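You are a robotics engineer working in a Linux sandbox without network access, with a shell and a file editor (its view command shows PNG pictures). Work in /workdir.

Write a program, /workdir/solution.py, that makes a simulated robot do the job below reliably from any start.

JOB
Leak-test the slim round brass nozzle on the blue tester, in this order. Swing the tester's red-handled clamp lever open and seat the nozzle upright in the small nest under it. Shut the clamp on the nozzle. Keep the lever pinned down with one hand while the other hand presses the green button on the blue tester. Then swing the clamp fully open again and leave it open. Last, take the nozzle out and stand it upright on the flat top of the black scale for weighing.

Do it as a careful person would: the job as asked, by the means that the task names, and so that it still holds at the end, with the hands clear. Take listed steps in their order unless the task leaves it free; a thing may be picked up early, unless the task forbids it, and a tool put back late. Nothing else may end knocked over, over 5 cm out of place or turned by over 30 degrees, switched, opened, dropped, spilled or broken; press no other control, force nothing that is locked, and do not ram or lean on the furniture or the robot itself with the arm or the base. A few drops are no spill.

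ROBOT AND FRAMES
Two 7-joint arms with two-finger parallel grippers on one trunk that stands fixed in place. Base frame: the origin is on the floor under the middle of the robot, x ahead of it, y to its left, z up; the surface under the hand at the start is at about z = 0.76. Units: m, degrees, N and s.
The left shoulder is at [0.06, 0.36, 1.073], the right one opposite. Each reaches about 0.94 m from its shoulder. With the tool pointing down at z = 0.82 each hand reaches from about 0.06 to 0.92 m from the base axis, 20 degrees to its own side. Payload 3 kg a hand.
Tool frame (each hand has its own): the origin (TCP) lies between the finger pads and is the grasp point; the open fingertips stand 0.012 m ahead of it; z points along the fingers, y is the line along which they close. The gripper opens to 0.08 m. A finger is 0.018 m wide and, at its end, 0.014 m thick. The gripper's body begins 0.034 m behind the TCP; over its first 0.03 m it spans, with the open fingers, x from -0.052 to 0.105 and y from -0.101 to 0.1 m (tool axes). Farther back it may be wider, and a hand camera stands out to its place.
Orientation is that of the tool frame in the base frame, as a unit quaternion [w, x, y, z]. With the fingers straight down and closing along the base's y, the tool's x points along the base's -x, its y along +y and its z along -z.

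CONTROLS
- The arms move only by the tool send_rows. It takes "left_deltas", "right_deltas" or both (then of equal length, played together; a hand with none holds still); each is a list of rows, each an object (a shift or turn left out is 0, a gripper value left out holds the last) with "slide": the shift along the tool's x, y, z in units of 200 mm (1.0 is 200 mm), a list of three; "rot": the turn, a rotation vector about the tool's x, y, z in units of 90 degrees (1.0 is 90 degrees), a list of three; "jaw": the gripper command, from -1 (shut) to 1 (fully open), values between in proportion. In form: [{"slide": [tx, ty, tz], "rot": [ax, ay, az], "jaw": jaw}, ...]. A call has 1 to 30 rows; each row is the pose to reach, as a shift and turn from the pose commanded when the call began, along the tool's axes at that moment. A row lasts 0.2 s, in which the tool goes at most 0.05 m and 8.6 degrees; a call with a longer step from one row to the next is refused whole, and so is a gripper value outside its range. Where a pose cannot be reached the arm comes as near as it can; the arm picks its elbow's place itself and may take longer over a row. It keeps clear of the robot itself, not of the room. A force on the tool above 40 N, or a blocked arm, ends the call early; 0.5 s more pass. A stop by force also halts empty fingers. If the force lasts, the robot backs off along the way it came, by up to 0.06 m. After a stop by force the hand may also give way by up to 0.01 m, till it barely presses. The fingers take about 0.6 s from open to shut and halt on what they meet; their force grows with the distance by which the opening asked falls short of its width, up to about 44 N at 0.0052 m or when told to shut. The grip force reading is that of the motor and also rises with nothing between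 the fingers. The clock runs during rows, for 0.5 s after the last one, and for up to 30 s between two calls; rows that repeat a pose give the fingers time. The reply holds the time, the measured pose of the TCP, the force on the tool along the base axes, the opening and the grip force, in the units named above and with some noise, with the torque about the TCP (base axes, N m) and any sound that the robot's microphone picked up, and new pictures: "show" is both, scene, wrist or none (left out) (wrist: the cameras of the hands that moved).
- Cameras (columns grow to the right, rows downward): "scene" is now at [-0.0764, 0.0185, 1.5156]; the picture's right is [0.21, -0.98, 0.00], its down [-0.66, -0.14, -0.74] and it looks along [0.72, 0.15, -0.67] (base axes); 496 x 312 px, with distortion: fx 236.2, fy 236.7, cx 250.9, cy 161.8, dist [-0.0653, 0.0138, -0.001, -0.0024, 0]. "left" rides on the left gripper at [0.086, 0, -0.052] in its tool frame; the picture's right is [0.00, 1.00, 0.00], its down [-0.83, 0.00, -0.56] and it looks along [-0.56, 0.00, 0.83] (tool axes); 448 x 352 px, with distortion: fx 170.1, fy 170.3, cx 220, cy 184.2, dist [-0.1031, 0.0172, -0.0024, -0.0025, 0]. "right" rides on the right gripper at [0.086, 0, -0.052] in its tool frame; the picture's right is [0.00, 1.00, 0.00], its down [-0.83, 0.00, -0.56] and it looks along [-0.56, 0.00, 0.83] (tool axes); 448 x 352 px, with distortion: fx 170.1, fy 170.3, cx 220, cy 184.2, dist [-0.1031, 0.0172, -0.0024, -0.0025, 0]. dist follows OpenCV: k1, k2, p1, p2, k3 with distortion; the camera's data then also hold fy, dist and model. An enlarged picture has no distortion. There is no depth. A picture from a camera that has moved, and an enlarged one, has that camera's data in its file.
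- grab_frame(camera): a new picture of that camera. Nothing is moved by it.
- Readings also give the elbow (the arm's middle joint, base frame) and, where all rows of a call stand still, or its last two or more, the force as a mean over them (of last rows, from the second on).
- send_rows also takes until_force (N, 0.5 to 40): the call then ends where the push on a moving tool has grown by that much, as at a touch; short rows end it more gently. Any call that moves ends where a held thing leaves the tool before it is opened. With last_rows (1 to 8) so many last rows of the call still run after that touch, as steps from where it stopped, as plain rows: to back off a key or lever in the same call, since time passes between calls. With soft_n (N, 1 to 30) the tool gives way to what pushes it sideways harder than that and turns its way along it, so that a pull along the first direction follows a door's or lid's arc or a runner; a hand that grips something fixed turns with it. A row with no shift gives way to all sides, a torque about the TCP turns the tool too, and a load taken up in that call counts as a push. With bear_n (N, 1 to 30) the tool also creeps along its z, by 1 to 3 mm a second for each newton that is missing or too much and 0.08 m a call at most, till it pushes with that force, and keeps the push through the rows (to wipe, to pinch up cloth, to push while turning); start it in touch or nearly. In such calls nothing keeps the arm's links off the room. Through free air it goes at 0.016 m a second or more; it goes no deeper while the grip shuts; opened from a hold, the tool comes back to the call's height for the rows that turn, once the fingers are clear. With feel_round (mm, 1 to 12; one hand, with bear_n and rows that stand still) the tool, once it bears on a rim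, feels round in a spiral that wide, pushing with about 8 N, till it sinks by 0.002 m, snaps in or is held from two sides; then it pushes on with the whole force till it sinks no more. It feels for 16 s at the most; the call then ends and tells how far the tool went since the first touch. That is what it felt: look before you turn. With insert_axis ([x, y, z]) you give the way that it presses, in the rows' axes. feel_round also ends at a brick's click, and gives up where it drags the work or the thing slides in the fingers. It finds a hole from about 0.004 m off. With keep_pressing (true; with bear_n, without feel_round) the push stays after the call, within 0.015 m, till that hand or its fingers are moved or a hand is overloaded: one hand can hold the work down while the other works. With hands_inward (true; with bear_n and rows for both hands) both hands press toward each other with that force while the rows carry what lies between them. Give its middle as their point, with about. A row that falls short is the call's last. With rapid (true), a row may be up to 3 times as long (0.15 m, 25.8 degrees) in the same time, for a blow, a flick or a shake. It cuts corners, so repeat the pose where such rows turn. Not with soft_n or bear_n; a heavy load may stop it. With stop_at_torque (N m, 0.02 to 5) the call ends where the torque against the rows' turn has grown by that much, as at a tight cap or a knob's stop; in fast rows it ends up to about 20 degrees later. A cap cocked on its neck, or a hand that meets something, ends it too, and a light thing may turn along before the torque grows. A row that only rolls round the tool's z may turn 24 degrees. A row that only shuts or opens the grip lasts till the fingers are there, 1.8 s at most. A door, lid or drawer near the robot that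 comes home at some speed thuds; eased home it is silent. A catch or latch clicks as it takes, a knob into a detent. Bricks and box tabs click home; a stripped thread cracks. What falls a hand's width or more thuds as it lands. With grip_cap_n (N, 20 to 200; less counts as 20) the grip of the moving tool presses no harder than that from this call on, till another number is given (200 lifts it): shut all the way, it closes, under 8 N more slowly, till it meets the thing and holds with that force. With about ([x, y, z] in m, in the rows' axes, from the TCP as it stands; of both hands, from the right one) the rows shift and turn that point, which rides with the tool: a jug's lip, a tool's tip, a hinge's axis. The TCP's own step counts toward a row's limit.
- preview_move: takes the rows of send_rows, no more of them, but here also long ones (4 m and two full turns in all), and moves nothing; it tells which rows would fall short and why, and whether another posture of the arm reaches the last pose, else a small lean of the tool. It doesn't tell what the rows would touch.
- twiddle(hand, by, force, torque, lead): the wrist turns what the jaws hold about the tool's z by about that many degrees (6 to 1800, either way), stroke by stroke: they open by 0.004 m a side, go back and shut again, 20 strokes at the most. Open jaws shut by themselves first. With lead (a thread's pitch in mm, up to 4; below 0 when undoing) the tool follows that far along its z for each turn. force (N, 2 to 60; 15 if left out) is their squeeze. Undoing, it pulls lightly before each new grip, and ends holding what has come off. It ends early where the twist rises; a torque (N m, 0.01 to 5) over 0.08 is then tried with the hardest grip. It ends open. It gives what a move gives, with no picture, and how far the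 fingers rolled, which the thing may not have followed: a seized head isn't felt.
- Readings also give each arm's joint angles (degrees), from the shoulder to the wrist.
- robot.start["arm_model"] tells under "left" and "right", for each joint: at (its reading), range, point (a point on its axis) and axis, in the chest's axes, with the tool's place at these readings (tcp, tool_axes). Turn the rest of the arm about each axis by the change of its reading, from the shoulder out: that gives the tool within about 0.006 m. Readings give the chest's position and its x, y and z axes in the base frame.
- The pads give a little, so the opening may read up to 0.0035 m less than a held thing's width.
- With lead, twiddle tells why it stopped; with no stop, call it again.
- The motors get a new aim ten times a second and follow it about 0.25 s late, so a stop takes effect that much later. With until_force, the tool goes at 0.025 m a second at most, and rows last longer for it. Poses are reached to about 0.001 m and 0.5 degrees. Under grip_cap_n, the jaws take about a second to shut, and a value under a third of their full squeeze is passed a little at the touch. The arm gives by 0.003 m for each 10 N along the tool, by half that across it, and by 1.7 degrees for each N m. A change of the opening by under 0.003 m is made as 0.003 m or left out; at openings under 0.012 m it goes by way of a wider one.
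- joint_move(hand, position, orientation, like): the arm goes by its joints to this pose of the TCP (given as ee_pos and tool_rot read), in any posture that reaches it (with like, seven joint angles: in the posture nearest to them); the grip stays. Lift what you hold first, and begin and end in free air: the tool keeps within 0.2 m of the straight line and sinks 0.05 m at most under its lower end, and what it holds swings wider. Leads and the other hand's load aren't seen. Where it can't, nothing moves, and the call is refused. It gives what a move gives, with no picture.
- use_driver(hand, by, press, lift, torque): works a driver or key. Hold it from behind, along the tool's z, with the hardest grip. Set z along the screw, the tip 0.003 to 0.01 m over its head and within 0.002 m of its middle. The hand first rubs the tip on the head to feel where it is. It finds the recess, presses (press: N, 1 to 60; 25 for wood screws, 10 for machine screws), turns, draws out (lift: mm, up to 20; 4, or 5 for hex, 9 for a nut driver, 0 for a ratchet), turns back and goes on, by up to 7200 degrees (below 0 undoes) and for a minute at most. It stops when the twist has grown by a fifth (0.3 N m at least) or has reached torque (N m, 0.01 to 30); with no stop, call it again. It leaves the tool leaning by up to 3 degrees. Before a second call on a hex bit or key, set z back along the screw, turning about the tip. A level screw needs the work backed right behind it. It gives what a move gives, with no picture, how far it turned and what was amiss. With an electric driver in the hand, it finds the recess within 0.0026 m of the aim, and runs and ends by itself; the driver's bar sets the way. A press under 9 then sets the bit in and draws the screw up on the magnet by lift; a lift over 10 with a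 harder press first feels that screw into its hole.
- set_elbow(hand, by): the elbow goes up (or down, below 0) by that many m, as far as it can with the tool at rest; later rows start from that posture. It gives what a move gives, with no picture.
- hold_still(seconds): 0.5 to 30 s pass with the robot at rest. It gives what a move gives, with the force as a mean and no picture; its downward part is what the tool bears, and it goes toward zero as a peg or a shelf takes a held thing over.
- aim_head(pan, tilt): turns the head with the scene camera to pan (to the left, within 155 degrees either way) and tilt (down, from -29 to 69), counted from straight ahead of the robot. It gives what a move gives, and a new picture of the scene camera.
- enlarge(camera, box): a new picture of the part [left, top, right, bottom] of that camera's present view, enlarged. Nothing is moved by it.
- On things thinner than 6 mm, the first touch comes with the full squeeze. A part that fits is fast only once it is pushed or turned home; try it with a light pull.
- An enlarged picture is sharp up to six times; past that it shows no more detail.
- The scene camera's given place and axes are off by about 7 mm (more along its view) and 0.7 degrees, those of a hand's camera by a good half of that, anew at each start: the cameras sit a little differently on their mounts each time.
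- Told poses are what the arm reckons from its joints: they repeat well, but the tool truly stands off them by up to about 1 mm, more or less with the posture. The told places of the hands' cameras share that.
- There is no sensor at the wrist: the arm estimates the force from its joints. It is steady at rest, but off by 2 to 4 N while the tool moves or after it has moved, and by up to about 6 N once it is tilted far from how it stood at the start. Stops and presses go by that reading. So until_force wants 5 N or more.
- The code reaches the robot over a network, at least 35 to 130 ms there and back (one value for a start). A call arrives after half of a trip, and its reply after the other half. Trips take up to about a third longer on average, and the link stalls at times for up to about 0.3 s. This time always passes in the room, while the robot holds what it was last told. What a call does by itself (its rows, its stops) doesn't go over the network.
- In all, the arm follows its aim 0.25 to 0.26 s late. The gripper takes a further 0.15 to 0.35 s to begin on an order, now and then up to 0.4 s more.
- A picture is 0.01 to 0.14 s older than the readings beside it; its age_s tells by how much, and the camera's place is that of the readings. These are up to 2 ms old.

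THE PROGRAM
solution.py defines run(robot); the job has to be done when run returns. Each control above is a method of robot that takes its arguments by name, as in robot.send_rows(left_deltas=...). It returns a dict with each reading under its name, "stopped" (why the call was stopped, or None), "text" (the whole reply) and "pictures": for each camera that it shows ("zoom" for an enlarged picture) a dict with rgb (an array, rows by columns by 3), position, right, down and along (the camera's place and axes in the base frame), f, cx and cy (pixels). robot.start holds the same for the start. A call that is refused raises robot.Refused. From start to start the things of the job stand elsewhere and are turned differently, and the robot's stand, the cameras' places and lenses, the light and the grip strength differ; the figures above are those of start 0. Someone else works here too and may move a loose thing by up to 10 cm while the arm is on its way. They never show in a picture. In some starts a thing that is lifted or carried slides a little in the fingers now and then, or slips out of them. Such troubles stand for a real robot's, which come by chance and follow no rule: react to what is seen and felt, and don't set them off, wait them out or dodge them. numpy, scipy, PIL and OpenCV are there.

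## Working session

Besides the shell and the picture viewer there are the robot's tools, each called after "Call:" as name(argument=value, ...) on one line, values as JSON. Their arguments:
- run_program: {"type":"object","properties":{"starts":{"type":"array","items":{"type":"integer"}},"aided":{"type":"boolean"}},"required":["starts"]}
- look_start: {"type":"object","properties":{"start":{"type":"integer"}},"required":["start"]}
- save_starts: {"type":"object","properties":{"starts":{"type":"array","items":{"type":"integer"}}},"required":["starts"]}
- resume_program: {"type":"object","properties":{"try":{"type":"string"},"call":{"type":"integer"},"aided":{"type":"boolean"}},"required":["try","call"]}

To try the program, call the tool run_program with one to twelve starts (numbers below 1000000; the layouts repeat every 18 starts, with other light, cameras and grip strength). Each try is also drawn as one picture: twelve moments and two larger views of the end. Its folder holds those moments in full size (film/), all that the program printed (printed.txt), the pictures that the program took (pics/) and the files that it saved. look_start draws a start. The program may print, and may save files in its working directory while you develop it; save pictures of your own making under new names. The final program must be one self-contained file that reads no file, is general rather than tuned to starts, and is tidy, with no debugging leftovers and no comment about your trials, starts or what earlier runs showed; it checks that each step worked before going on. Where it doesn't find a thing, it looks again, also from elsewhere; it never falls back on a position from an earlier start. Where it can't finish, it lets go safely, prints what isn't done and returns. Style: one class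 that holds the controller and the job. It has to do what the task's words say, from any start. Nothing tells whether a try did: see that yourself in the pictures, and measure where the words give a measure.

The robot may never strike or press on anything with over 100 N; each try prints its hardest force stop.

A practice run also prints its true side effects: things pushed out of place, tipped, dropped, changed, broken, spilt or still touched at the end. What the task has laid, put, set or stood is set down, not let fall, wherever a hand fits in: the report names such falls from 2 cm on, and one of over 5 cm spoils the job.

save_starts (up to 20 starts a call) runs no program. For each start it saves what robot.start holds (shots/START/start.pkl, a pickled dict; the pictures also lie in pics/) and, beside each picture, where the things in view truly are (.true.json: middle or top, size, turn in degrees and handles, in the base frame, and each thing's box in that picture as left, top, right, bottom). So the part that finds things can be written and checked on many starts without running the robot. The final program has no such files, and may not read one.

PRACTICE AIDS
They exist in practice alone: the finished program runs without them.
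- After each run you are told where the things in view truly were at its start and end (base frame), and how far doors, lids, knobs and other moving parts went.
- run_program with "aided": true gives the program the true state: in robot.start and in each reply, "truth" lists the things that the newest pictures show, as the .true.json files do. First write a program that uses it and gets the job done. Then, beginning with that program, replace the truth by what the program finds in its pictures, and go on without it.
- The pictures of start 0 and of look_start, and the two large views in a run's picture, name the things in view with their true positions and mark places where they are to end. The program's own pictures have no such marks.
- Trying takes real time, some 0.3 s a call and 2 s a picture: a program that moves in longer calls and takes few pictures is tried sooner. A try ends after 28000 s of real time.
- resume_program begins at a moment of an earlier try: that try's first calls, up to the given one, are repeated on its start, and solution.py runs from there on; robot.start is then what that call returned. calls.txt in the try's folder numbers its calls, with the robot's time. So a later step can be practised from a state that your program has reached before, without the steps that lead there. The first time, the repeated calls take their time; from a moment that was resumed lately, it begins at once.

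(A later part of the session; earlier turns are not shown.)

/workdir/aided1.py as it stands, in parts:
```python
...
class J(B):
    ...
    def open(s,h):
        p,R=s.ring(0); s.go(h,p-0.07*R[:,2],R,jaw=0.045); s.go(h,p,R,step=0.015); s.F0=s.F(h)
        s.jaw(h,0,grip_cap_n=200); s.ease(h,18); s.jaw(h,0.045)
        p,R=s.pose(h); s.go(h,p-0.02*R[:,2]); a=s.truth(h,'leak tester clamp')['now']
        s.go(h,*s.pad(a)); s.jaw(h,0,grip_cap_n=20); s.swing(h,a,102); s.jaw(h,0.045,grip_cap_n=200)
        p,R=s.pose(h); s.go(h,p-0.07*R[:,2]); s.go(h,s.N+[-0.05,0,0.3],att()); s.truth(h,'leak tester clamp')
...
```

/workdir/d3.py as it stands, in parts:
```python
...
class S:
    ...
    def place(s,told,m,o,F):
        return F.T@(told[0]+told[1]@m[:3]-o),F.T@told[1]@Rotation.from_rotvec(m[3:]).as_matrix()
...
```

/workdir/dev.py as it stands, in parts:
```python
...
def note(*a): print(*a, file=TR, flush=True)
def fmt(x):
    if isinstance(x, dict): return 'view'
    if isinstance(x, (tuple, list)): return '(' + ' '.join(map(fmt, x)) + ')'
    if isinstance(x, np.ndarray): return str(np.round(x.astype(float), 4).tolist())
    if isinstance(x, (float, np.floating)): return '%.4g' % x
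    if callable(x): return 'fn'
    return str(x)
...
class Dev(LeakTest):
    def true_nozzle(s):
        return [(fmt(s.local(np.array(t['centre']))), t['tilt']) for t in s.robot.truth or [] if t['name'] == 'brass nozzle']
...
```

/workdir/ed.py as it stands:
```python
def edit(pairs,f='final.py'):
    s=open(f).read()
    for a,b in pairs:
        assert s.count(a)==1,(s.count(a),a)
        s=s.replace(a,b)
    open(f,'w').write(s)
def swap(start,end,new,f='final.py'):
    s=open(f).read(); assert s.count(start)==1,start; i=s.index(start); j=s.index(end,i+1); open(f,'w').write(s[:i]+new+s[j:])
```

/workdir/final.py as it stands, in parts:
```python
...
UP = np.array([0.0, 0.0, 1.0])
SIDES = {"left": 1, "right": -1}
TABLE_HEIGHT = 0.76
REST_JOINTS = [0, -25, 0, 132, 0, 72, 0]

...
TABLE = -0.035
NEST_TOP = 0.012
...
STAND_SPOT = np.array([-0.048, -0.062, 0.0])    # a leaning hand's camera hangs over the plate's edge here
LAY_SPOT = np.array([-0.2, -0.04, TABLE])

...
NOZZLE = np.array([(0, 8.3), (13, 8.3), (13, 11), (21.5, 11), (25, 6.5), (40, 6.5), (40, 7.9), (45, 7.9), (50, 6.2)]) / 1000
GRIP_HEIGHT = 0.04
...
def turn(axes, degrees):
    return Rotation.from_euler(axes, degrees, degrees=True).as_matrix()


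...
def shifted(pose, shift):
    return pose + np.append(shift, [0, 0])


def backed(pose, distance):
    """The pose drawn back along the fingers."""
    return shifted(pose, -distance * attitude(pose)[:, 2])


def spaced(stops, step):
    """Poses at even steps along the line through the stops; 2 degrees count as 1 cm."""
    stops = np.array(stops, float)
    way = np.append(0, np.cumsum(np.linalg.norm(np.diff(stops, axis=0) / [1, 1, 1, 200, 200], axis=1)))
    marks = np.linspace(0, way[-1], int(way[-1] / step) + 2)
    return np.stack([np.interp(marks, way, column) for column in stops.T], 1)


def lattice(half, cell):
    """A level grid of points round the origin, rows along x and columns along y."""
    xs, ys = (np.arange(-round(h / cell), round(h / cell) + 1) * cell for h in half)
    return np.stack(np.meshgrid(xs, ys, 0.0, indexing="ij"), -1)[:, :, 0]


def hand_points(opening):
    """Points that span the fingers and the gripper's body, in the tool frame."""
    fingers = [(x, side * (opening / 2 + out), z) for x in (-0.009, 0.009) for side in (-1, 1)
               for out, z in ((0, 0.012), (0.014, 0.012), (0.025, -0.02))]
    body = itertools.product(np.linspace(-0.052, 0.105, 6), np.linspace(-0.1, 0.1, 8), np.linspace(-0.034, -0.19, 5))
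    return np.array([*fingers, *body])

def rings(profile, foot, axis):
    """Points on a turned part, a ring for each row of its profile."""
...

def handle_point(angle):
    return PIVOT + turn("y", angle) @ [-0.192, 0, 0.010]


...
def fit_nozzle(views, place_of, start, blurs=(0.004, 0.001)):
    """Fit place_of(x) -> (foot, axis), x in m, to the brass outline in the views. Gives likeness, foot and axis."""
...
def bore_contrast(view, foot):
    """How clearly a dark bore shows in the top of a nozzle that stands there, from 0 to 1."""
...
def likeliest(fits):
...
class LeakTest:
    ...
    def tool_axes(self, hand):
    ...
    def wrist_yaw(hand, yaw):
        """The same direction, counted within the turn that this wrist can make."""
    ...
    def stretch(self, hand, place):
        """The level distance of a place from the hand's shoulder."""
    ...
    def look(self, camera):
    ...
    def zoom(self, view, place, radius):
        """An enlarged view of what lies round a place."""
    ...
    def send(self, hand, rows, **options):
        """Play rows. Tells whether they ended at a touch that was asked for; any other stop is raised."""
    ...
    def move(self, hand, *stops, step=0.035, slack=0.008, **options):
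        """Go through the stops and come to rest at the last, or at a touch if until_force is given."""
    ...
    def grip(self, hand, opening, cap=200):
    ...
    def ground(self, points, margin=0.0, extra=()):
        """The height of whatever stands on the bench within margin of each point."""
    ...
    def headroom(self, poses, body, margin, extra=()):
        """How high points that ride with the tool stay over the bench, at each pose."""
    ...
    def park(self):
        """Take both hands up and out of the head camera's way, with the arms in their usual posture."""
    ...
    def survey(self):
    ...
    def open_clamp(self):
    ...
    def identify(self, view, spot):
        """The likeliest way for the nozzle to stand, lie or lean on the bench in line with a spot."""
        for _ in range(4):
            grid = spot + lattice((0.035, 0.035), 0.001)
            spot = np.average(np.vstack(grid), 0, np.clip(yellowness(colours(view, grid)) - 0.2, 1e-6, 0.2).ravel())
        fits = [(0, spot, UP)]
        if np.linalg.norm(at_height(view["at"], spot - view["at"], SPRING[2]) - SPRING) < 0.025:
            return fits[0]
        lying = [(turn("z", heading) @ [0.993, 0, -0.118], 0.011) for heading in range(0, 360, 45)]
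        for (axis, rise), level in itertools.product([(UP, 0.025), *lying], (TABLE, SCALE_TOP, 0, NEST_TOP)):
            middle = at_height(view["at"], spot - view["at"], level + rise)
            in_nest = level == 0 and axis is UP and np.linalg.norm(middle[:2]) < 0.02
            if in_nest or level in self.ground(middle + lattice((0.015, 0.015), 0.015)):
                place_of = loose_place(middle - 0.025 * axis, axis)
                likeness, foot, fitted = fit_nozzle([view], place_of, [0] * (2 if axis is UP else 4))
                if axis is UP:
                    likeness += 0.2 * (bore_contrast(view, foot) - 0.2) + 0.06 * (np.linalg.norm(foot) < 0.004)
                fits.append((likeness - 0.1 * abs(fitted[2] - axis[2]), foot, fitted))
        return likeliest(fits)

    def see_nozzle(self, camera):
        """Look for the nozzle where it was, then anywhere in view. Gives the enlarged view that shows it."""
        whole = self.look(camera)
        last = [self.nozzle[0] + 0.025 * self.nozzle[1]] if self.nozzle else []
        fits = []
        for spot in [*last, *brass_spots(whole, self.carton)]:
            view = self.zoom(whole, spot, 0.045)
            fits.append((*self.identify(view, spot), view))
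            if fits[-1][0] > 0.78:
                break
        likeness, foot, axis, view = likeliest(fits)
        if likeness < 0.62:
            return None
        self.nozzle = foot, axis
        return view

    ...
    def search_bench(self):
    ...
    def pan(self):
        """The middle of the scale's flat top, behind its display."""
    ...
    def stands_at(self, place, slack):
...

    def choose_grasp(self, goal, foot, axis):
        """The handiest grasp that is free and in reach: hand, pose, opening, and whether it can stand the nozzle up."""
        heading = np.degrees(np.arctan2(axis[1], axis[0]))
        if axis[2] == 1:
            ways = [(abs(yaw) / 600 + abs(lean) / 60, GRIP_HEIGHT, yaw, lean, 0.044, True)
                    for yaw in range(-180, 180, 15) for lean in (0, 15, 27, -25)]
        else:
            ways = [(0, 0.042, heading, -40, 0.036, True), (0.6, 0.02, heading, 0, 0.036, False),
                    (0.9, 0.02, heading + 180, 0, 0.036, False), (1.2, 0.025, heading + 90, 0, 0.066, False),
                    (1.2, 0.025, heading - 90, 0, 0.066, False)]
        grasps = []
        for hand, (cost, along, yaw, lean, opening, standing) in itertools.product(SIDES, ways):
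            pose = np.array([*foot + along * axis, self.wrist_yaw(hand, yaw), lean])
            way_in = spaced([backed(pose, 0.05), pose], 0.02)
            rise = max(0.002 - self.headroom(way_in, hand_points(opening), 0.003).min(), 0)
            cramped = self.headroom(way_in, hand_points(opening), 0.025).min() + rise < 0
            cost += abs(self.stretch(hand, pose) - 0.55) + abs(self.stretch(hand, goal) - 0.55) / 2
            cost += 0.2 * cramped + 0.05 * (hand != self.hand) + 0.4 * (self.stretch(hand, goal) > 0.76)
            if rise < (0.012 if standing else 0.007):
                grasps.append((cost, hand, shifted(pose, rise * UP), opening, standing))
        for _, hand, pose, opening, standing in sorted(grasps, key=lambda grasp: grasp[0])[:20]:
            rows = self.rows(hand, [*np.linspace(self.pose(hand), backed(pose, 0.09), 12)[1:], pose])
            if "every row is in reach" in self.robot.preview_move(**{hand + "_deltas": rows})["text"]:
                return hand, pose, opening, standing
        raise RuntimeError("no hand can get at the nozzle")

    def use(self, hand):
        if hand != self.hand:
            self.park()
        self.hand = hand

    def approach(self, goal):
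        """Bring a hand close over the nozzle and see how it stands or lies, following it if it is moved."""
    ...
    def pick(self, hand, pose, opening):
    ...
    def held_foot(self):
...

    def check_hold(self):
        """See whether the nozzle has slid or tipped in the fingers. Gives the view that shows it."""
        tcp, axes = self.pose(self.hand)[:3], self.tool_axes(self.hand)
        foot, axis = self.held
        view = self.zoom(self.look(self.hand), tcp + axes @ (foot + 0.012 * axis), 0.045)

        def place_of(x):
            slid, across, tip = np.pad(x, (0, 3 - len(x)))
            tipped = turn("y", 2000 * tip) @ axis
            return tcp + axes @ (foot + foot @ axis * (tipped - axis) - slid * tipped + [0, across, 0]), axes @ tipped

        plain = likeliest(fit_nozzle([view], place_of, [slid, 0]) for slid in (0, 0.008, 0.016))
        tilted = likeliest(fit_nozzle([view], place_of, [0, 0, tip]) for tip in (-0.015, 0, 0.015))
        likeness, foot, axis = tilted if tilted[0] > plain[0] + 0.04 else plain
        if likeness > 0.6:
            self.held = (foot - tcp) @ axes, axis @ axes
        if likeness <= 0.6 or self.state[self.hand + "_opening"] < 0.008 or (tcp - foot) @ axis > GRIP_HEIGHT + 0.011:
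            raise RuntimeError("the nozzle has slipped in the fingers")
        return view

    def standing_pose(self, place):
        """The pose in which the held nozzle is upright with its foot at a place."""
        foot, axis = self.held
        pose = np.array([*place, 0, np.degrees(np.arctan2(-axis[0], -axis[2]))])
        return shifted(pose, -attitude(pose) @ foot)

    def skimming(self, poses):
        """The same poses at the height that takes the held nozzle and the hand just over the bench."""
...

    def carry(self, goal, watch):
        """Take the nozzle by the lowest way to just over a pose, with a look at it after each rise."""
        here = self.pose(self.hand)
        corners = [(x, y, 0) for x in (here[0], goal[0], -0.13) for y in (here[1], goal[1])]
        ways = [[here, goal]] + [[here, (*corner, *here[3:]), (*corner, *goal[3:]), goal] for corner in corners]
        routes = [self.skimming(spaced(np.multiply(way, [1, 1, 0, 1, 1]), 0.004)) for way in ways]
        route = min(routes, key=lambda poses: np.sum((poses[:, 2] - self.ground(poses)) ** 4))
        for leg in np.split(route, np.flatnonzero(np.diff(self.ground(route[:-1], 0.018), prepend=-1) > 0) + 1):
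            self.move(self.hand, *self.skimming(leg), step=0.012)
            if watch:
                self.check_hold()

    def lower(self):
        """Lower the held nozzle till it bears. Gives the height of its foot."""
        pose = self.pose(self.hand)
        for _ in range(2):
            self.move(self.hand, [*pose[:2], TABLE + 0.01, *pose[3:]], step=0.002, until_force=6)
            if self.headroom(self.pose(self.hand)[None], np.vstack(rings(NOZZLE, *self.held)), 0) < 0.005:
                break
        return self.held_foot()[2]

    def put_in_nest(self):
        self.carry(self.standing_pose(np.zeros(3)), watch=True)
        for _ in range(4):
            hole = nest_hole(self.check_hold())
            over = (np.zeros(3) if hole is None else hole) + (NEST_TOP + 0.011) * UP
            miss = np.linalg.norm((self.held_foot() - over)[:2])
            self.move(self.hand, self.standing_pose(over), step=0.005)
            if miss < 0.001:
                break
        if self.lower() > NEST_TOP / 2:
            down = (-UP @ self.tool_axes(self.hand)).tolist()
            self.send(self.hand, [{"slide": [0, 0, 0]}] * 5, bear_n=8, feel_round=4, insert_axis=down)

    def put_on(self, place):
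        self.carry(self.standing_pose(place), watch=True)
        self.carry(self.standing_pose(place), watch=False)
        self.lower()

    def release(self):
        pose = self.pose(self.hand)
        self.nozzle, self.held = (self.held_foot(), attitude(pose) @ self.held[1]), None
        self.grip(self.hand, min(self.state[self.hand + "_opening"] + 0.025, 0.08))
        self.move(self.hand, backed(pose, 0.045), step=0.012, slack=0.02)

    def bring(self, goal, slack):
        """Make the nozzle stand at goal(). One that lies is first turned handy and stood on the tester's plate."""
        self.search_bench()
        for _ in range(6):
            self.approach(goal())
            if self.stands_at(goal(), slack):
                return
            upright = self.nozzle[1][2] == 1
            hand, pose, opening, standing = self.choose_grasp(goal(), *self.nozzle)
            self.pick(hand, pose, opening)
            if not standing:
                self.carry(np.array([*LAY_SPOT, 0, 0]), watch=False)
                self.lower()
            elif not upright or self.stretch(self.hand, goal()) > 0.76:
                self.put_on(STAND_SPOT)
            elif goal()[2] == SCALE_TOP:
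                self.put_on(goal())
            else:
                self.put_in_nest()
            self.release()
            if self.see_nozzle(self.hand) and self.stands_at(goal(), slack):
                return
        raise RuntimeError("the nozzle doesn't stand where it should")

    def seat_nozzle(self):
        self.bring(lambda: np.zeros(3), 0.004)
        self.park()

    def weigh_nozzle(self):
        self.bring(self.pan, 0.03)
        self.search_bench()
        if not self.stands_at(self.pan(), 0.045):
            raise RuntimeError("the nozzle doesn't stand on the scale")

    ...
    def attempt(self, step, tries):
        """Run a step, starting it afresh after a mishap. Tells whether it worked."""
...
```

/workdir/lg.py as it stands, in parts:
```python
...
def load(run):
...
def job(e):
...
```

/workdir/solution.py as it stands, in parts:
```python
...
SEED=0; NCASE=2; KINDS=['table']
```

```bash
cd /workdir && python - <<'E'
from ed import *
edit([("""                if axis is UP:
                    likeness += 0.2 * (bore_contrast(view, foot) - 0.2) + 0.06 * (np.linalg.norm(foot) < 0.004)
""","""                if axis is UP:
                    likeness += 0.2 * (bore_contrast(view, foot) - 0.2)
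                if axis is UP and np.linalg.norm(foot[:2]) < 0.01:
                    likeness += 0.06 if in_nest else -0.2
"""),
("if likeness < 0.62:","if likeness < 0.65:"),
("""            ways = [(0, 0.042, heading, -40, 0.036, True), (0.6, 0.02, heading, 0, 0.036, False),
                    (0.9, 0.02, heading + 180, 0, 0.036, False), (1.2, 0.025, heading + 90, 0, 0.066, False),
                    (1.2, 0.025, heading - 90, 0, 0.066, False)]
""","""            across = [(0.6, 0.02, 0, 0.034), (0.9, 0.02, 180, 0.034), (1.2, 0.025, 90, 0.062), (1.2, 0.025, -90, 0.062)]
            ways = [(0, 0.042, heading, -40, 0.034, True)]
            ways += [(cost + abs(lean) / 60, along, heading + yaw, lean, opening, False)
                     for cost, along, yaw, opening in across for lean in (0, 15, 30, -15, -35)]
"""),
])
swap("    def check_hold(self","    def standing_pose",'''    def check_hold(self):
        """See whether the upright nozzle has slid between the pads. Gives the view that shows it."""
        tcp, axes = self.pose(self.hand)[:3], self.tool_axes(self.hand)
        before, axis = self.held_foot(), axes @ self.held[1]
        view = self.zoom(self.look(self.hand), before + 0.012 * axis, 0.045)

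        def place_of(x):
            down, across, ahead = np.pad(x, (0, 3 - len(x)))
            return before - down * UP + axes @ [ahead, across, 0], axis

        sunk = likeliest(fit_nozzle([view], place_of, [down, 0]) for down in (0, 0.01))
        dragged = likeliest(fit_nozzle([view], place_of, [0.011, 0, ahead]) for ahead in (-0.008, 0.008))
        likeness, foot, _ = dragged if dragged[0] > sunk[0] + 0.04 else sunk
        if likeness > 0.6:
            self.held = (foot - tcp) @ axes, self.held[1]
        if likeness <= 0.6 or np.linalg.norm(foot - before) > 0.005:
            raise RuntimeError("the nozzle has slid in the fingers")
        return view

''')
swap("    def carry(self","    def lower",'''    def carry(self, goal, watch=False):
        """Take the nozzle by the lowest way to just over a pose; watch adds a look at it at each step in the way."""
        here = self.pose(self.hand)
        width = self.state[self.hand + "_opening"]
        corners = [(x, y, 0) for x in (here[0], goal[0], -0.13) for y in (here[1], goal[1])]
        ways = [[here, goal]] + [[here, (*corner, *here[3:]), (*corner, *goal[3:]), goal] for corner in corners]
        routes = [self.skimming(spaced(np.multiply(way, [1, 1, 0, 1, 1]), 0.004)) for way in ways]
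        route = min(routes, key=lambda poses: np.sum((poses[:, 2] - self.ground(poses)) ** 4))
        for leg in np.split(route, np.flatnonzero(np.diff(self.ground(route[:-1], 0.018), prepend=-1)) + 1):
            if self.move(self.hand, *self.skimming(leg), step=0.008, until_force=12):
                raise RuntimeError("the nozzle met something on its way")
            if self.state[self.hand + "_opening"] < width - 0.003:
                raise RuntimeError("the nozzle has slipped in the fingers")
            if watch:
                self.check_hold()

''')
swap("        if self.lower() > NEST_TOP / 2:","    def release",'''        if self.lower() > NEST_TOP / 2:
            down = (-UP @ self.tool_axes(self.hand)).tolist()
            self.send(self.hand, [{"slide": [0, 0, 0]}] * 5, bear_n=8, feel_round=4, insert_axis=down)
        if self.held_foot()[2] > NEST_TOP / 2:
            raise RuntimeError("the nozzle didn't go into the nest")

    def put_on(self, place, watch):
        self.carry(self.standing_pose(place), watch)
        self.lower()

    def put_aside(self):
        """Put the held nozzle down on the nearest level patch of the bench."""
        pose = self.pose(self.hand)
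        spots = np.vstack(pose[:3] + lattice((0.1, 0.1), 0.004))
        heights = self.ground(spots[:, None] + np.vstack(lattice((0.02, 0.02), 0.02)))
        level = spots[(np.ptp(heights, axis=1) == 0) & (heights[:, 0] < NEST_TOP)]
        self.carry(np.append(min(level, key=lambda spot: np.linalg.norm(spot - pose[:3])), pose[3:]))
        self.lower()

''')
edit([("""                self.carry(np.array([*LAY_SPOT, 0, 0]), watch=False)
""","""                self.carry(np.array([*LAY_SPOT, 0, 0]))
"""),
("self.put_on(STAND_SPOT)","self.put_on(STAND_SPOT, watch=upright)"),
("self.put_on(goal())","self.put_on(goal(), watch=True)"),
("""            if self.see_nozzle(self.hand) and self.stands_at(goal(), slack):
                return
""","""            if upright and self.see_nozzle(self.hand) and self.stands_at(goal(), slack):
                return
"""),
("""                    self.lower()
            finally:""","""                    self.put_aside()
            finally:""")])
s=open('final.py').read()
s=s.replace("goal()","goal").replace("self.bring(lambda: np.zeros(3), 0.004)","self.search_bench()\n        self.bring(np.zeros(3), 0.004)").replace("self.bring(self.pan, 0.03)","self.search_bench()\n        self.bring(self.pan(), 0.03)")
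s=s.replace('''Make the nozzle stand at goal. One that lies is first turned handy and stood on the tester's plate."""
        self.search_bench()
''','''Make the nozzle stand at a place. One that lies is first turned handy and stood on the tester's plate."""
''')
open('final.py','w').write(s)
E
cat > t_cov.py <<'E'
from lg import *
L=load('014_start22'); j=job(L[33]); j.robot.preview_move=lambda **k:{'text':'every row is in reach'}
rng=np.random.default_rng(0); n=0;bad=[]
while n<250:
    m=np.array([rng.uniform(-0.12,0.05),rng.uniform(-0.28,0.2),0]); h=rng.uniform(-180,180); ax=turn('z',h)@[.993,0,-.118]
    m[2]=j.ground(m)+0.011; f=m-0.025*ax; P=np.vstack(rings(NOZZLE,f,ax))
    if (P[:,2]-j.ground(P)).min()<-0.002: continue
    n+=1
    try: j.choose_grasp(np.zeros(3),f,ax)
    except RuntimeError: bad.append(('G',m.round(3).tolist(),round(h)))
    try: j.choose_grasp(np.zeros(3),m-0.011*UP,UP)
    except RuntimeError: bad.append(('A',m.round(3).tolist(),round(h)))
print(j.scale); print(len(bad)); [print(b) for b in sorted(bad)]
E
time python t_cov.py
```

```text
(np.float64(-0.138), np.float64(0.23399999999999999), 0.11, 0.085, -0.017, 0)
66
('A', [-0.104, -0.278, -0.024], -64)
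('A', [-0.096, -0.273, -0.024], -24)
('A', [-0.06, -0.274, -0.024], 155)
('A', [-0.025, -0.274, -0.024], 77)
('A', [-0.023, -0.277, -0.024], 98)
('A', [-0.018, -0.266, -0.024], -58)
('A', [0.023, -0.278, -0.024], 60)
('A', [0.042, -0.265, -0.024], -156)
('A', [0.046, 0.003, 0.011], -65)
('G', [-0.118, -0.226, -0.024], -122)
('G', [-0.109, 0.124, -0.024], -156)
('G', [-0.107, -0.246, -0.024], 133)
('G', [-0.106, -0.229, -0.024], 128)
('G', [-0.104, -0.278, -0.024], -64)
('G', [-0.099, -0.243, -0.024], 12)
('G', [-0.099, 0.042, -0.024], 53)
('G', [-0.096, -0.273, -0.024], -24)
('G', [-0.095, -0.238, -0.024], 85)
('G', [-0.094, 0.003, -0.024], 71)
('G', [-0.092, -0.139, -0.024], 65)
('G', [-0.09, 0.134, -0.024], 15)
('G', [-0.089, -0.164, -0.024], 84)
('G', [-0.088, 0.043, -0.024], -110)
('G', [-0.086, 0.025, -0.024], 104)
('G', [-0.076, -0.245, -0.024], -174)
('G', [-0.06, -0.274, -0.024], 155)
('G', [-0.042, -0.258, -0.024], 111)
('G', [-0.038, 0.11, -0.024], 37)
('G', [-0.031, -0.237, -0.024], 173)
('G', [-0.031, -0.057, 0.011], -100)
('G', [-0.025, -0.274, -0.024], 77)
('G', [-0.023, -0.277, -0.024], 98)
('G', [-0.023, -0.235, -0.024], -39)
('G', [-0.018, -0.266, -0.024], -58)
('G', [-0.013, -0.243, -0.024], 97)
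('G', [-0.006, 0.063, 0.011], -120)
('G', [0.0, -0.063, 0.011], 109)
('G', [0.002, -0.047, 0.011], 180)
('G', [0.003, -0.24, -0.024], -53)
('G', [0.003, -0.238, -0.024], -38)
('G', [0.007, -0.238, -0.024], -27)
('G', [0.009, -0.244, -0.024], -43)
('G', [0.017, -0.063, 0.011], 136)
('G', [0.017, -0.045, 0.011], 176)
('G', [0.018, -0.237, -0.024], 149)
('G', [0.023, -0.278, -0.024], 60)
('G', [0.023, -0.076, 0.011], 173)
('G', [0.024, -0.125, 0.011], -124)
('G', [0.025, -0.216, -0.024], 6)
('G', [0.026, -0.264, -0.024], 83)
('G', [0.026, -0.161, 0.011], -129)
('G', [0.028, -0.053, 0.011], 149)
('G', [0.03, 0.11, -0.024], 60)
('G', [0.033, -0.116, 0.011], -94)
('G', [0.033, -0.065, 0.011], -34)
('G', [0.035, -0.086, 0.011], 115)
('G', [0.035, -0.051, 0.011], 131)
('G', [0.039, -0.094, 0.011], -121)
('G', [0.04, 0.022, 0.011], -99)
('G', [0.04, 0.105, -0.024], -136)
('G', [0.041, -0.059, 0.011], 93)
('G', [0.042, -0.265, -0.024], -156)
('G', [0.045, -0.246, -0.024], 101)
('G', [0.046, -0.038, 0.011], 91)
('G', [0.046, 0.003, 0.011], -65)
('G', [0.047, 0.049, 0.011], 54)
real	1m3.487s
user	1m3.004s
sys	0m0.121s
```

```bash
cd /workdir && python - <<'E'
from ed import *
swap("    def choose_grasp(self","    def use(",'''    def choose_grasp(self, goal, foot, axis):
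        """The handiest grasp that is free and in reach: hand, pose, opening, and whether it is by the head."""
        grasps = []
        for cost, pose, opening, by_head in nozzle_grasps(foot, axis):
            way_in = spaced([backed(pose, 0.05), pose], 0.02)
            rise = max(0.002 - self.headroom(way_in, hand_points(opening), 0.003).min(), 0)
            if rise > 0.0125:
                continue
            cost += 100 * max(rise - 0.006, 0) + 0.2 * (self.headroom(way_in, hand_points(opening), 0.025).min() < -rise)
            for hand in SIDES:
                here, there = self.stretch(hand, pose), self.stretch(hand, goal)
                effort = abs(here - 0.55) + abs(there - 0.55) / 2 + 0.4 * (there > REACH) + 0.05 * (hand != self.hand)
                own = np.array([*pose[:3] + rise * UP, self.wrist_yaw(hand, pose[3]), pose[4]])
                grasps.append((cost + effort, hand, own, opening, by_head))
        for _, hand, pose, opening, by_head in sorted(grasps, key=lambda grasp: grasp[0])[:30]:
            rows = self.rows(hand, [*np.linspace(self.pose(hand), backed(pose, 0.09), 12)[1:], pose])
            if "every row is in reach" in self.robot.preview_move(**{hand + "_deltas": rows})["text"]:
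                return hand, pose, opening, by_head
        raise RuntimeError("no hand can get at the nozzle")

''')
edit([("""def handle_point(angle):""",'''def nozzle_grasps(foot, axis):
    """Ways to take the nozzle: how awkward each is, its pose, its opening, and whether it is by the head."""
    heading = np.degrees(np.arctan2(axis[1], axis[0]))
    if axis[2] < 1:
        yield 0, np.array([*foot + 0.042 * axis + 0.006 * UP, heading, -40]), 0.034, True
    for yaw, lean in itertools.product(range(-180, 180, 15), (0, 15, 25, 35, -25)):
        if axis[2] == 1:
            yield abs(yaw) / 600 + abs(lean) / 60, np.array([*foot + GRIP_HEIGHT * UP, yaw, lean]), 0.044, True
        else:
            along, across, _ = turn("z", yaw - heading)[:, 0]
            cost = 0.75 - 0.15 * along + abs(across) * (0.6 + 1.5 * abs(along)) + abs(lean) / 60
            yield cost, np.array([*foot + (0.019 + 0.006 * abs(across)) * axis, yaw, lean]), 0.031 + 0.03 * abs(across), False


def handle_point(angle):'''),
("REST_JOINTS =","REACH = 0.76        # level, from the shoulder, with the fingers down\nREST_JOINTS ="),
("self.stretch(self.hand, goal) > 0.76","self.stretch(hand, goal) > REACH"),
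("hand, pose, opening, standing = self.choose_grasp","hand, pose, opening, by_head = self.choose_grasp"),
("            if not standing:","            if not by_head:")])
E
time python t_cov.py
```

```text
(np.float64(-0.138), np.float64(0.23399999999999999), 0.11, 0.085, -0.017, 0)
25
('A', [-0.104, -0.278, -0.024], -64)
('A', [-0.096, -0.273, -0.024], -24)
('A', [-0.06, -0.274, -0.024], 155)
('A', [-0.025, -0.274, -0.024], 77)
('A', [-0.023, -0.277, -0.024], 98)
('A', [-0.018, -0.266, -0.024], -58)
('A', [0.023, -0.278, -0.024], 60)
('A', [0.042, -0.265, -0.024], -156)
('G', [-0.104, -0.278, -0.024], -64)
('G', [-0.096, -0.273, -0.024], -24)
('G', [-0.06, -0.274, -0.024], 155)
('G', [-0.042, -0.258, -0.024], 111)
('G', [-0.025, -0.274, -0.024], 77)
('G', [-0.023, -0.277, -0.024], 98)
('G', [-0.018, -0.266, -0.024], -58)
('G', [0.017, -0.045, 0.011], 176)
('G', [0.023, -0.278, -0.024], 60)
('G', [0.025, -0.216, -0.024], 6)
('G', [0.026, -0.264, -0.024], 83)
('G', [0.039, -0.094, 0.011], -121)
('G', [0.04, 0.022, 0.011], -99)
('G', [0.041, -0.059, 0.011], 93)
('G', [0.042, -0.265, -0.024], -156)
('G', [0.046, -0.038, 0.011], 91)
('G', [0.046, 0.003, 0.011], -65)
real	0m47.058s
user	0m46.934s
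sys	0m0.134s
```

```bash
cd /workdir && python - <<'E'
from ed import *
edit([("(0, 15, 25, 35, -25)","(0, 15, 25, 35, -25, -45)")])
swap("    def bring(self","    def seat_nozzle",'''    def bring(self, goal, slack):
        """Make the nozzle stand at a place, with a new grip on the way where the first one doesn't suit."""
        for _ in range(6):
            self.approach(goal)
            if self.stands_at(goal, slack):
                return
            upright = self.nozzle[1][2] == 1
            hand, pose, opening, by_head = self.choose_grasp(goal, *self.nozzle)
            self.pick(hand, pose, opening)
            if not by_head or upright and pose[4]:
                self.carry(np.array([*OPEN_SPOT, 0, pose[4] * upright]))
                self.lower()
            elif not upright or self.stretch(hand, goal) > REACH:
                self.put_on(STAND_SPOT, watch=upright)
            elif goal.any():
                self.put_on(goal, watch=True)
            else:
                self.put_in_nest()
            self.release()
        raise RuntimeError("the nozzle doesn't stand where it should")

''')
edit([("LAY_SPOT = ","OPEN_SPOT = ")])
E
cat > topple.py <<'E'

def main(j):
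    rng = np.random.default_rng(int(abs(j.state['left_ee_pos'][0]) * 1e4 + abs(j.state['right_ee_pos'][1]) * 1e8) + SEED)
    j.survey(); j.open_clamp()
    for case in range(NCASE):
        j.search_bench()
        kind = KINDS[rng.integers(len(KINDS))]
        P = {'table': np.array([rng.uniform(-0.27, -0.11), rng.uniform(-0.2, 0.05), TABLE]),
             'wall': np.array([rng.uniform(-0.115, -0.095), rng.uniform(-0.1, 0.05), TABLE]),
             'carton': np.array([rng.uniform(-0.26, -0.1), rng.uniform(-0.275, -0.25), TABLE]),
             'plate': np.array([rng.uniform(-0.052, -0.045), rng.uniform(-0.07, 0.055), 0]),
             'side': np.array([rng.uniform(-0.04, 0.01), rng.uniform(0.045, 0.06), 0]),
             'gap': np.array([rng.uniform(-0.06, 0.01), 0.11, TABLE]),
             'scale': j.pan() + [rng.uniform(-0.03, 0.03), rng.uniform(-0.06, 0), 0]}[kind]
        h = rng.uniform(-180, 180)
        note('#### CASE', kind, fmt(P), round(h))
        def place():
            j.search_bench()
            if kind != 'carton': return j.bring(P, 0.01)
            j.bring(OPEN_SPOT, 0.01); hand, pose, op, _ = j.choose_grasp(P, P, UP)
            j.pick(hand, np.array([*j.nozzle[0][:2], pose[2], 0, pose[4]]), op); j.carry(pose); j.lower(); j.release()
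        if not j.attempt(place, 3): continue
        hand = j.hand
        if kind != 'carton':
            d = turn('z', h)[:, 0]; j.grip(hand, 0)
            a = np.array([*P - 0.03 * d + [0, 0, 0.052], 0, 0])
            j.move(hand, shifted(a, [0, 0, 0.03]), a, step=0.015); j.move(hand, shifted(a, 0.042 * d), step=0.012, until_force=8); j.move(hand, shifted(j.pose(hand), [0, 0, 0.06]))
        j.grip(hand, 0.04); j.state = j.robot.hold_still(seconds=3); j.look(hand)
        t0 = j.state['t']; tn = j.true_nozzle(); note('#### FELL', tn); print('CASE', kind, fmt(P), round(h), tn)
        j.park()
        ok = j.attempt(j.seat_nozzle, 4); j.look('scene')
        print('  ->', ok, round(j.state['t'] - t0), j.true_nozzle())
        if not ok: break
E
(cat final.py dev.py topple.py; echo "SEED=1; NCASE=3; KINDS=['wall','carton','plate','side','gap','scale']") > solution.py
cat > tf.sh <<'E'
# tf.sh RUN CASE : compact trace after a topple
awk -v n=${2:-1} '/#### CASE/{f=0} /#### FELL/{k++; if(k==n)f=1} f' runs/$1/trace.txt | grep -vE '^(<identify|>carry|>lower|>release|    preview|>approach|>search|<search|<choose)' | sed 's/J \[.*\]//; s/ F / F/; s/stopped in.*hand): the force on the tool/ST/; s/RuntimeError//' | cut -c1-150 | grep -vE '^    [0-9]+ [lr] .*op 0.0[3-8][0-9]* 0\.[0-9] *$' | awk '/^    pic/{p=$2; next} {print (p?"[" p "]":"") $0; p=""}'
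E
```

```text
(no output)
```

Call:
run_program(starts=[19,20,23,25], aided=true)

```text
start 19: the program ran to its end; ended at 1305 s after 806 calls; force stops 1, the hardest at 40 N; side effects: none; picture: runs/015_start19/film.png
truly, at the start (base frame, m): leak tester clamp middle [0.532, 0.0, 0.868], turned to -0.0 degrees (shut 0.0, open 100.0); brass nozzle middle [0.353, -0.222, 0.785], turned -124.0 degrees; leak tester nest top [0.535, 0.0, 0.795], turned -90.0 degrees; leak test start button middle [0.515, -0.135, 0.808], slid to -0.0 (shut 0.0, open 0.005); parts scale pan top [0.471, 0.23, 0.778], turned -90.0 degrees; full carton back flap middle [0.546, -0.408, 0.84], turned to 260.0 degrees (shut 0.0, open 240.0); full carton left flap middle [0.372, -0.307, 0.844], turned to 258.0 degrees (shut 0.0, open 240.0); brass fitting middle [0.514, -0.34, 0.788], turned -34.0 degrees; left shuttle selector middle [0.79, -0.29, 0.853], turned to 50.0 degrees (shut -50.0, open 50.0); brass fitting middle [0.514, -0.374, 0.788], turned -61.0 degrees; brass fitting middle [0.479, -0.34, 0.788], turned -71.0 degrees; brass fitting middle [0.479, -0.374, 0.788], turned -38.0 degrees; brass fitting middle [0.514, -0.408, 0.788], turned -88.0 degrees; brass fitting middle [0.443, -0.34, 0.788], turned -48.0 degrees; brass fitting middle [0.479, -0.408, 0.788], turned -65.0 degrees; brass fitting middle [0.443, -0.374, 0.788], turned -75.0 degrees
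truly, at the end (base frame, m): leak tester clamp middle [0.654, 0.0, 0.968], turned to 100.0 degrees (shut 0.0, open 100.0); brass nozzle middle [0.536, 0.0, 0.82], turned -26.0 degrees; leak tester nest top [0.535, 0.0, 0.795], turned -90.0 degrees; leak test start button middle [0.515, -0.135, 0.808], slid to -0.0 (shut 0.0, open 0.005); parts scale pan top [0.471, 0.23, 0.778], turned -90.0 degrees; full carton back flap middle [0.546, -0.408, 0.84], turned to 260.0 degrees (shut 0.0, open 240.0); full carton left flap middle [0.372, -0.307, 0.844], turned to 258.0 degrees (shut 0.0, open 240.0); full carton right flap middle [0.372, -0.509, 0.844], turned to 258.0 degrees (shut 0.0, open 240.0); full carton middle [0.372, -0.408, 0.822], turned -90.0 degrees; brass fitting middle [0.479, -0.374, 0.788], turned -38.0 degrees; brass fitting middle [0.479, -0.408, 0.788], turned -65.0 degrees; brass fitting middle [0.514, -0.374, 0.788], turned -61.0 degrees; brass fitting middle [0.514, -0.408, 0.788], turned -88.0 degrees; brass fitting middle [0.443, -0.374, 0.788], turned -75.0 degrees; brass fitting middle [0.443, -0.408, 0.788], turned -42.0 degrees; brass fitting middle [0.479, -0.34, 0.788], turned -71.0 degrees
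truly, parts that move: leak tester clamp turns from 0 (shut) to 100 (open) degrees: -0 at the start, -0 to 100 on the way, 100 at the end; leak test start button slides from 0 (shut) to 5 (open) mm: -0 at the start, -0 to -0 on the way, -0 at the end; full carton back flap turns from 0 (shut) to 240 (open) degrees: 260 at the start, 260 to 260 on the way, 260 at the end; full carton left flap turns from 0 (shut) to 240 (open) degrees: 258 at the start, 258 to 258 on the way, 258 at the end; left shuttle selector turns from -50 (shut) to 50 (open) degrees: 50 at the start, 50 to 50 on the way, 50 at the end; full carton right flap turns from 0 (shut) to 240 (open) degrees: 258 at the start, 258 to 258 on the way, 258 at the end; left drawer selector turns from -50 (shut) to 50 (open) degrees: 0 at the start, 0 to 0 on the way, 0 at the end; right drawer selector turns from -50 (shut) to 50 (open) degrees: 0 at the start, 0 to 0 on the way, 0 at the end
Mishap: the nozzle has slipped in the fingers
Mishap: the nozzle is no longer there
Mishap: the left arm fell short
Mishap: the left arm fell short
Mishap: the fingers met something on the way to the nozzle
Mishap: the left arm stopped: stopped in row 11 (left hand): the held thing left the tool; the commanded pose is now the measured one
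Mishap: the left arm stopped: stopped in row 1 (left hand): the force on the tool passed its limit at 40 N (the readings are from after the stop); the commanded pose is now the measured one
Mishap: the fingers closed on nothing
CASE wall [-0.1041, -0.0479, -0.035] -153 [('[-0.1474, -0.0572, -0.0231]', 90)]
  -> True 121 [('[0.0017, -0.0005, 0.0259]', 0)]
t 1304.6 calls 806

start 20: the program ran to its end; ended at 321 s after 218 calls; force stops 0; side effects: none; picture: runs/015_start20/film.png
truly, at the start (base frame, m): leak tester clamp middle [0.632, 0.0, 0.868], turned to -0.0 degrees (shut 0.0, open 100.0); brass nozzle middle [0.318, 0.016, 0.785], turned -69.0 degrees; leak tester nest top [0.635, 0.0, 0.795], turned -90.0 degrees; leak test start button middle [0.615, -0.135, 0.808], slid to -0.0 (shut 0.0, open 0.005); parts scale pan top [0.748, 0.23, 0.778], turned -90.0 degrees; full carton left flap middle [0.472, -0.307, 0.844], turned to 258.0 degrees (shut 0.0, open 240.0); full carton back flap middle [0.646, -0.408, 0.84], turned to 260.0 degrees (shut 0.0, open 240.0); brass fitting middle [0.579, -0.34, 0.788], turned -71.0 degrees; brass fitting middle [0.614, -0.34, 0.788], turned -34.0 degrees; brass fitting middle [0.543, -0.34, 0.788], turned -48.0 degrees
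truly, at the end (base frame, m): leak tester clamp middle [0.754, 0.0, 0.968], turned to 100.0 degrees (shut 0.0, open 100.0); brass nozzle middle [0.531, 0.053, 0.771], turned 25.0 degrees; leak tester nest top [0.635, 0.0, 0.795], turned -90.0 degrees; leak test start button middle [0.615, -0.135, 0.808], slid to -0.0 (shut 0.0, open 0.005); parts scale pan top [0.748, 0.23, 0.778], turned -90.0 degrees; full carton left flap middle [0.472, -0.307, 0.844], turned to 258.0 degrees (shut 0.0, open 240.0); full carton right flap middle [0.472, -0.509, 0.844], turned to 258.0 degrees (shut 0.0, open 240.0); full carton middle [0.472, -0.408, 0.822], turned -90.0 degrees; full carton back flap middle [0.646, -0.408, 0.84], turned to 260.0 degrees (shut 0.0, open 240.0); cardboard divider middle [0.472, -0.408, 0.792], turned -90.0 degrees; full carton front flap middle [0.298, -0.408, 0.84], turned to 260.0 degrees (shut 0.0, open 240.0); brass fitting middle [0.472, -0.374, 0.788], turned -89.0 degrees; brass fitting middle [0.472, -0.408, 0.788], turned -56.0 degrees; brass fitting middle [0.507, -0.374, 0.788], turned -52.0 degrees; brass fitting middle [0.507, -0.408, 0.788], turned -79.0 degrees; brass fitting middle [0.436, -0.374, 0.788], turned -66.0 degrees
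truly, parts that move: leak tester clamp turns from 0 (shut) to 100 (open) degrees: -0 at the start, -0 to 100 on the way, 100 at the end; leak test start button slides from 0 (shut) to 5 (open) mm: -0 at the start, -0 to -0 on the way, -0 at the end; full carton left flap turns from 0 (shut) to 240 (open) degrees: 258 at the start, 258 to 258 on the way, 258 at the end; full carton back flap turns from 0 (shut) to 240 (open) degrees: 260 at the start, 260 to 260 on the way, 260 at the end; full carton right flap turns from 0 (shut) to 240 (open) degrees: 258 at the start, 258 to 258 on the way, 258 at the end; full carton front flap turns from 0 (shut) to 240 (open) degrees: 260 at the start, 260 to 260 on the way, 260 at the end; right drawer selector turns from -50 (shut) to 50 (open) degrees: 0 at the start, 0 to 0 on the way, 0 at the end; left drawer selector turns from -50 (shut) to 50 (open) degrees: 0 at the start, 0 to 0 on the way, 0 at the end
CASE plate [-0.0495, 0.0086, 0.0] 114 [('[-0.0535, 0.0512, 0.0107]', 97)]
Mishap: the left arm stopped: stopped in row 5 (left hand): the held thing left the tool; the commanded pose is now the measured one
Mishap: the fingers met something on the way to the nozzle
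Mishap: the fingers met something on the way to the nozzle
Mishap: the fingers met something on the way to the nozzle
  -> False 149 [('[-0.1045, 0.0521, -0.0243]', 97)]
t 320.4 calls 218

start 23: the program ran to its end; ended at 875 s after 642 calls; force stops 1, the hardest at 40 N; side effects: none; picture: runs/015_start23/film.png
truly, at the start (base frame, m): leak tester clamp middle [0.532, -0.05, 0.868], turned to -0.0 degrees (shut 0.0, open 100.0); brass nozzle middle [0.296, -0.201, 0.785], turned -112.0 degrees; leak tester nest top [0.535, -0.05, 0.795], turned -90.0 degrees; leak test start button middle [0.515, -0.185, 0.808], slid to -0.0 (shut 0.0, open 0.005); parts scale pan top [0.497, 0.18, 0.778], turned -90.0 degrees; full carton left flap middle [0.372, -0.357, 0.844], turned to 258.0 degrees (shut 0.0, open 240.0); full carton back flap middle [0.546, -0.458, 0.84], turned to 260.0 degrees (shut 0.0, open 240.0); brass fitting middle [0.443, -0.39, 0.788], turned -48.0 degrees; brass fitting middle [0.479, -0.39, 0.788], turned -71.0 degrees; brass fitting middle [0.408, -0.39, 0.788], turned -85.0 degrees; brass fitting middle [0.514, -0.39, 0.788], turned -34.0 degrees; brass fitting middle [0.372, -0.39, 0.788], turned -62.0 degrees; brass fitting middle [0.443, -0.424, 0.788], turned -75.0 degrees; brass fitting middle [0.479, -0.424, 0.788], turned -38.0 degrees; brass fitting middle [0.408, -0.424, 0.788], turned -52.0 degrees; full carton middle [0.372, -0.458, 0.822], turned -90.0 degrees
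truly, at the end (base frame, m): leak tester clamp middle [0.654, -0.05, 0.968], turned to 100.0 degrees (shut 0.0, open 100.0); brass nozzle middle [0.343, -0.314, 0.785], turned -45.0 degrees; leak tester nest top [0.535, -0.05, 0.795], turned -90.0 degrees; leak test start button middle [0.515, -0.185, 0.808], slid to -0.0 (shut 0.0, open 0.005); parts scale pan top [0.497, 0.18, 0.778], turned -90.0 degrees; full carton back flap middle [0.546, -0.458, 0.84], turned to 260.0 degrees (shut 0.0, open 240.0); full carton left flap middle [0.372, -0.357, 0.844], turned to 258.0 degrees (shut 0.0, open 240.0); brass fitting middle [0.479, -0.39, 0.788], turned -71.0 degrees; brass fitting middle [0.514, -0.39, 0.788], turned -34.0 degrees; brass fitting middle [0.479, -0.424, 0.788], turned -38.0 degrees; brass fitting middle [0.443, -0.39, 0.788], turned -48.0 degrees; full carton right flap middle [0.372, -0.559, 0.844], turned to 258.0 degrees (shut 0.0, open 240.0); brass fitting middle [0.514, -0.424, 0.788], turned -61.0 degrees; brass fitting middle [0.443, -0.424, 0.788], turned -75.0 degrees; full carton middle [0.372, -0.458, 0.822], turned -90.0 degrees; brass fitting middle [0.479, -0.458, 0.788], turned -65.0 degrees
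truly, parts that move: leak tester clamp turns from 0 (shut) to 100 (open) degrees: -0 at the start, -0 to 100 on the way, 100 at the end; leak test start button slides from 0 (shut) to 5 (open) mm: -0 at the start, -0 to -0 on the way, -0 at the end; full carton left flap turns from 0 (shut) to 240 (open) degrees: 258 at the start, 258 to 258 on the way, 258 at the end; full carton back flap turns from 0 (shut) to 240 (open) degrees: 260 at the start, 260 to 260 on the way, 260 at the end; full carton right flap turns from 0 (shut) to 240 (open) degrees: 258 at the start, 258 to 258 on the way, 258 at the end; left drawer selector turns from -50 (shut) to 50 (open) degrees: 0 at the start, 0 to 0 on the way, 0 at the end; right drawer selector turns from -50 (shut) to 50 (open) degrees: 0 at the start, 0 to 0 on the way, 0 at the end; index table button slides from 0 (shut) to 5 (open) mm: -0 at the start, -0 to -0 on the way, -0 at the end
CASE scale [-0.0517, 0.2018, -0.017] -88 [('[-0.0516, 0.1631, -0.0068]', 91)]
Mishap: the fingers closed on nothing
Mishap: the nozzle has slid in the fingers
  -> True 231 [('[-0.0014, 0.0012, 0.0242]', 0)]
CASE plate [-0.0453, -0.0243, 0.0] -99 [('[-0.0463, -0.0659, 0.0102]', 92)]
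Mishap: the right arm stopped: stopped in row 1 (right hand): the force on the tool passed its limit at 40 N (the readings are from after the stop); the commanded pose is now the measured one
Mishap: the fingers closed on nothing
  -> True 236 [('[-0.0004, 0.0012, 0.0242]', 0)]
CASE carton [-0.1918, -0.2644, -0.035] 12 [('[-0.192, -0.2641, -0.0108]', 0)]
Mishap: the nozzle is no longer there
Mishap: the nozzle is no longer there
Mishap: the nozzle is no longer there
Mishap: the nozzle is no longer there
  -> False 97 [('[-0.192, -0.2641, -0.0108]', 0)]
t 875.1 calls 642

start 25: the program ran to its end; ended at 716 s after 539 calls; force stops 0; side effects: none; picture: runs/015_start25/film.png
truly, at the start (base frame, m): leak tester clamp middle [0.582, 0.0, 0.868], turned to -0.0 degrees (shut 0.0, open 100.0); brass nozzle middle [0.277, -0.231, 0.785], turned 101.0 degrees; leak tester nest top [0.585, 0.0, 0.795], turned -90.0 degrees; leak test start button middle [0.565, -0.135, 0.808], slid to -0.0 (shut 0.0, open 0.005); parts scale pan top [0.605, 0.23, 0.778], turned -90.0 degrees; full carton left flap middle [0.422, -0.307, 0.844], turned to 258.0 degrees (shut 0.0, open 240.0); parts scale tare button middle [0.501, 0.175, 0.779], slid to -0.0 (shut 0.0, open 0.002); parts scale middle [0.587, 0.23, 0.769], turned -90.0 degrees; full carton back flap middle [0.596, -0.408, 0.84], turned to 260.0 degrees (shut 0.0, open 240.0)
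truly, at the end (base frame, m): leak tester clamp middle [0.704, 0.0, 0.968], turned to 100.0 degrees (shut 0.0, open 100.0); brass nozzle middle [0.504, -0.173, 0.771], turned 12.0 degrees; leak tester nest top [0.585, 0.0, 0.795], turned -90.0 degrees; leak test start button middle [0.565, -0.135, 0.808], slid to -0.0 (shut 0.0, open 0.005); parts scale pan top [0.605, 0.23, 0.778], turned -90.0 degrees; full carton left flap middle [0.422, -0.307, 0.844], turned to 258.0 degrees (shut 0.0, open 240.0); full carton back flap middle [0.596, -0.408, 0.84], turned to 260.0 degrees (shut 0.0, open 240.0); full carton right flap middle [0.422, -0.509, 0.844], turned to 258.0 degrees (shut 0.0, open 240.0); full carton middle [0.422, -0.408, 0.822], turned -90.0 degrees; cardboard divider middle [0.422, -0.408, 0.792], turned -90.0 degrees; brass fitting middle [0.493, -0.374, 0.788], turned -75.0 degrees; brass fitting middle [0.493, -0.408, 0.788], turned -42.0 degrees; brass fitting middle [0.457, -0.374, 0.788], turned -52.0 degrees; brass fitting middle [0.457, -0.408, 0.788], turned -79.0 degrees; brass fitting middle [0.529, -0.374, 0.788], turned -38.0 degrees; brass fitting middle [0.493, -0.34, 0.788], turned -48.0 degrees
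truly, parts that move: leak tester clamp turns from 0 (shut) to 100 (open) degrees: -0 at the start, -0 to 100 on the way, 100 at the end; leak test start button slides from 0 (shut) to 5 (open) mm: -0 at the start, -0 to -0 on the way, -0 at the end; full carton left flap turns from 0 (shut) to 240 (open) degrees: 258 at the start, 258 to 258 on the way, 258 at the end; parts scale tare button slides from 0 (shut) to 2 (open) mm: -0 at the start, -0 to -0 on the way, -0 at the end; full carton back flap turns from 0 (shut) to 240 (open) degrees: 260 at the start, 260 to 260 on the way, 260 at the end; full carton right flap turns from 0 (shut) to 240 (open) degrees: 258 at the start, 258 to 258 on the way, 258 at the end; left drawer selector turns from -50 (shut) to 50 (open) degrees: 0 at the start, 0 to 0 on the way, 0 at the end; right drawer selector turns from -50 (shut) to 50 (open) degrees: 0 at the start, 0 to 0 on the way, 0 at the end
CASE carton [-0.2179, -0.2587, -0.035] -150 [('[-0.2187, -0.2528, -0.0105]', 0)]
  -> True 104 [('[-0.0013, -0.0003, 0.0245]', 0)]
Mishap: the nozzle has slid in the fingers
CASE plate [-0.0515, 0.0383, 0.0] 65 [('[-0.0945, 0.0965, -0.0245]', 97)]
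Mishap: the left arm stopped: stopped in row 6 (left hand): the held thing left the tool; the commanded pose is now the measured one
  -> True 179 [('[-0.0013, -0.0003, 0.0245]', 0)]
CASE plate [-0.0484, 0.0528, 0.0] -80 [('[-0.0819, -0.1735, -0.0245]', 97)]
Mishap: no hand can get at the nozzle
Mishap: no hand can get at the nozzle
Mishap: no hand can get at the nozzle
Mishap: no hand can get at the nozzle
  -> False 84 [('[-0.0819, -0.1735, -0.0245]', 97)]
t 715.7 calls 539
```

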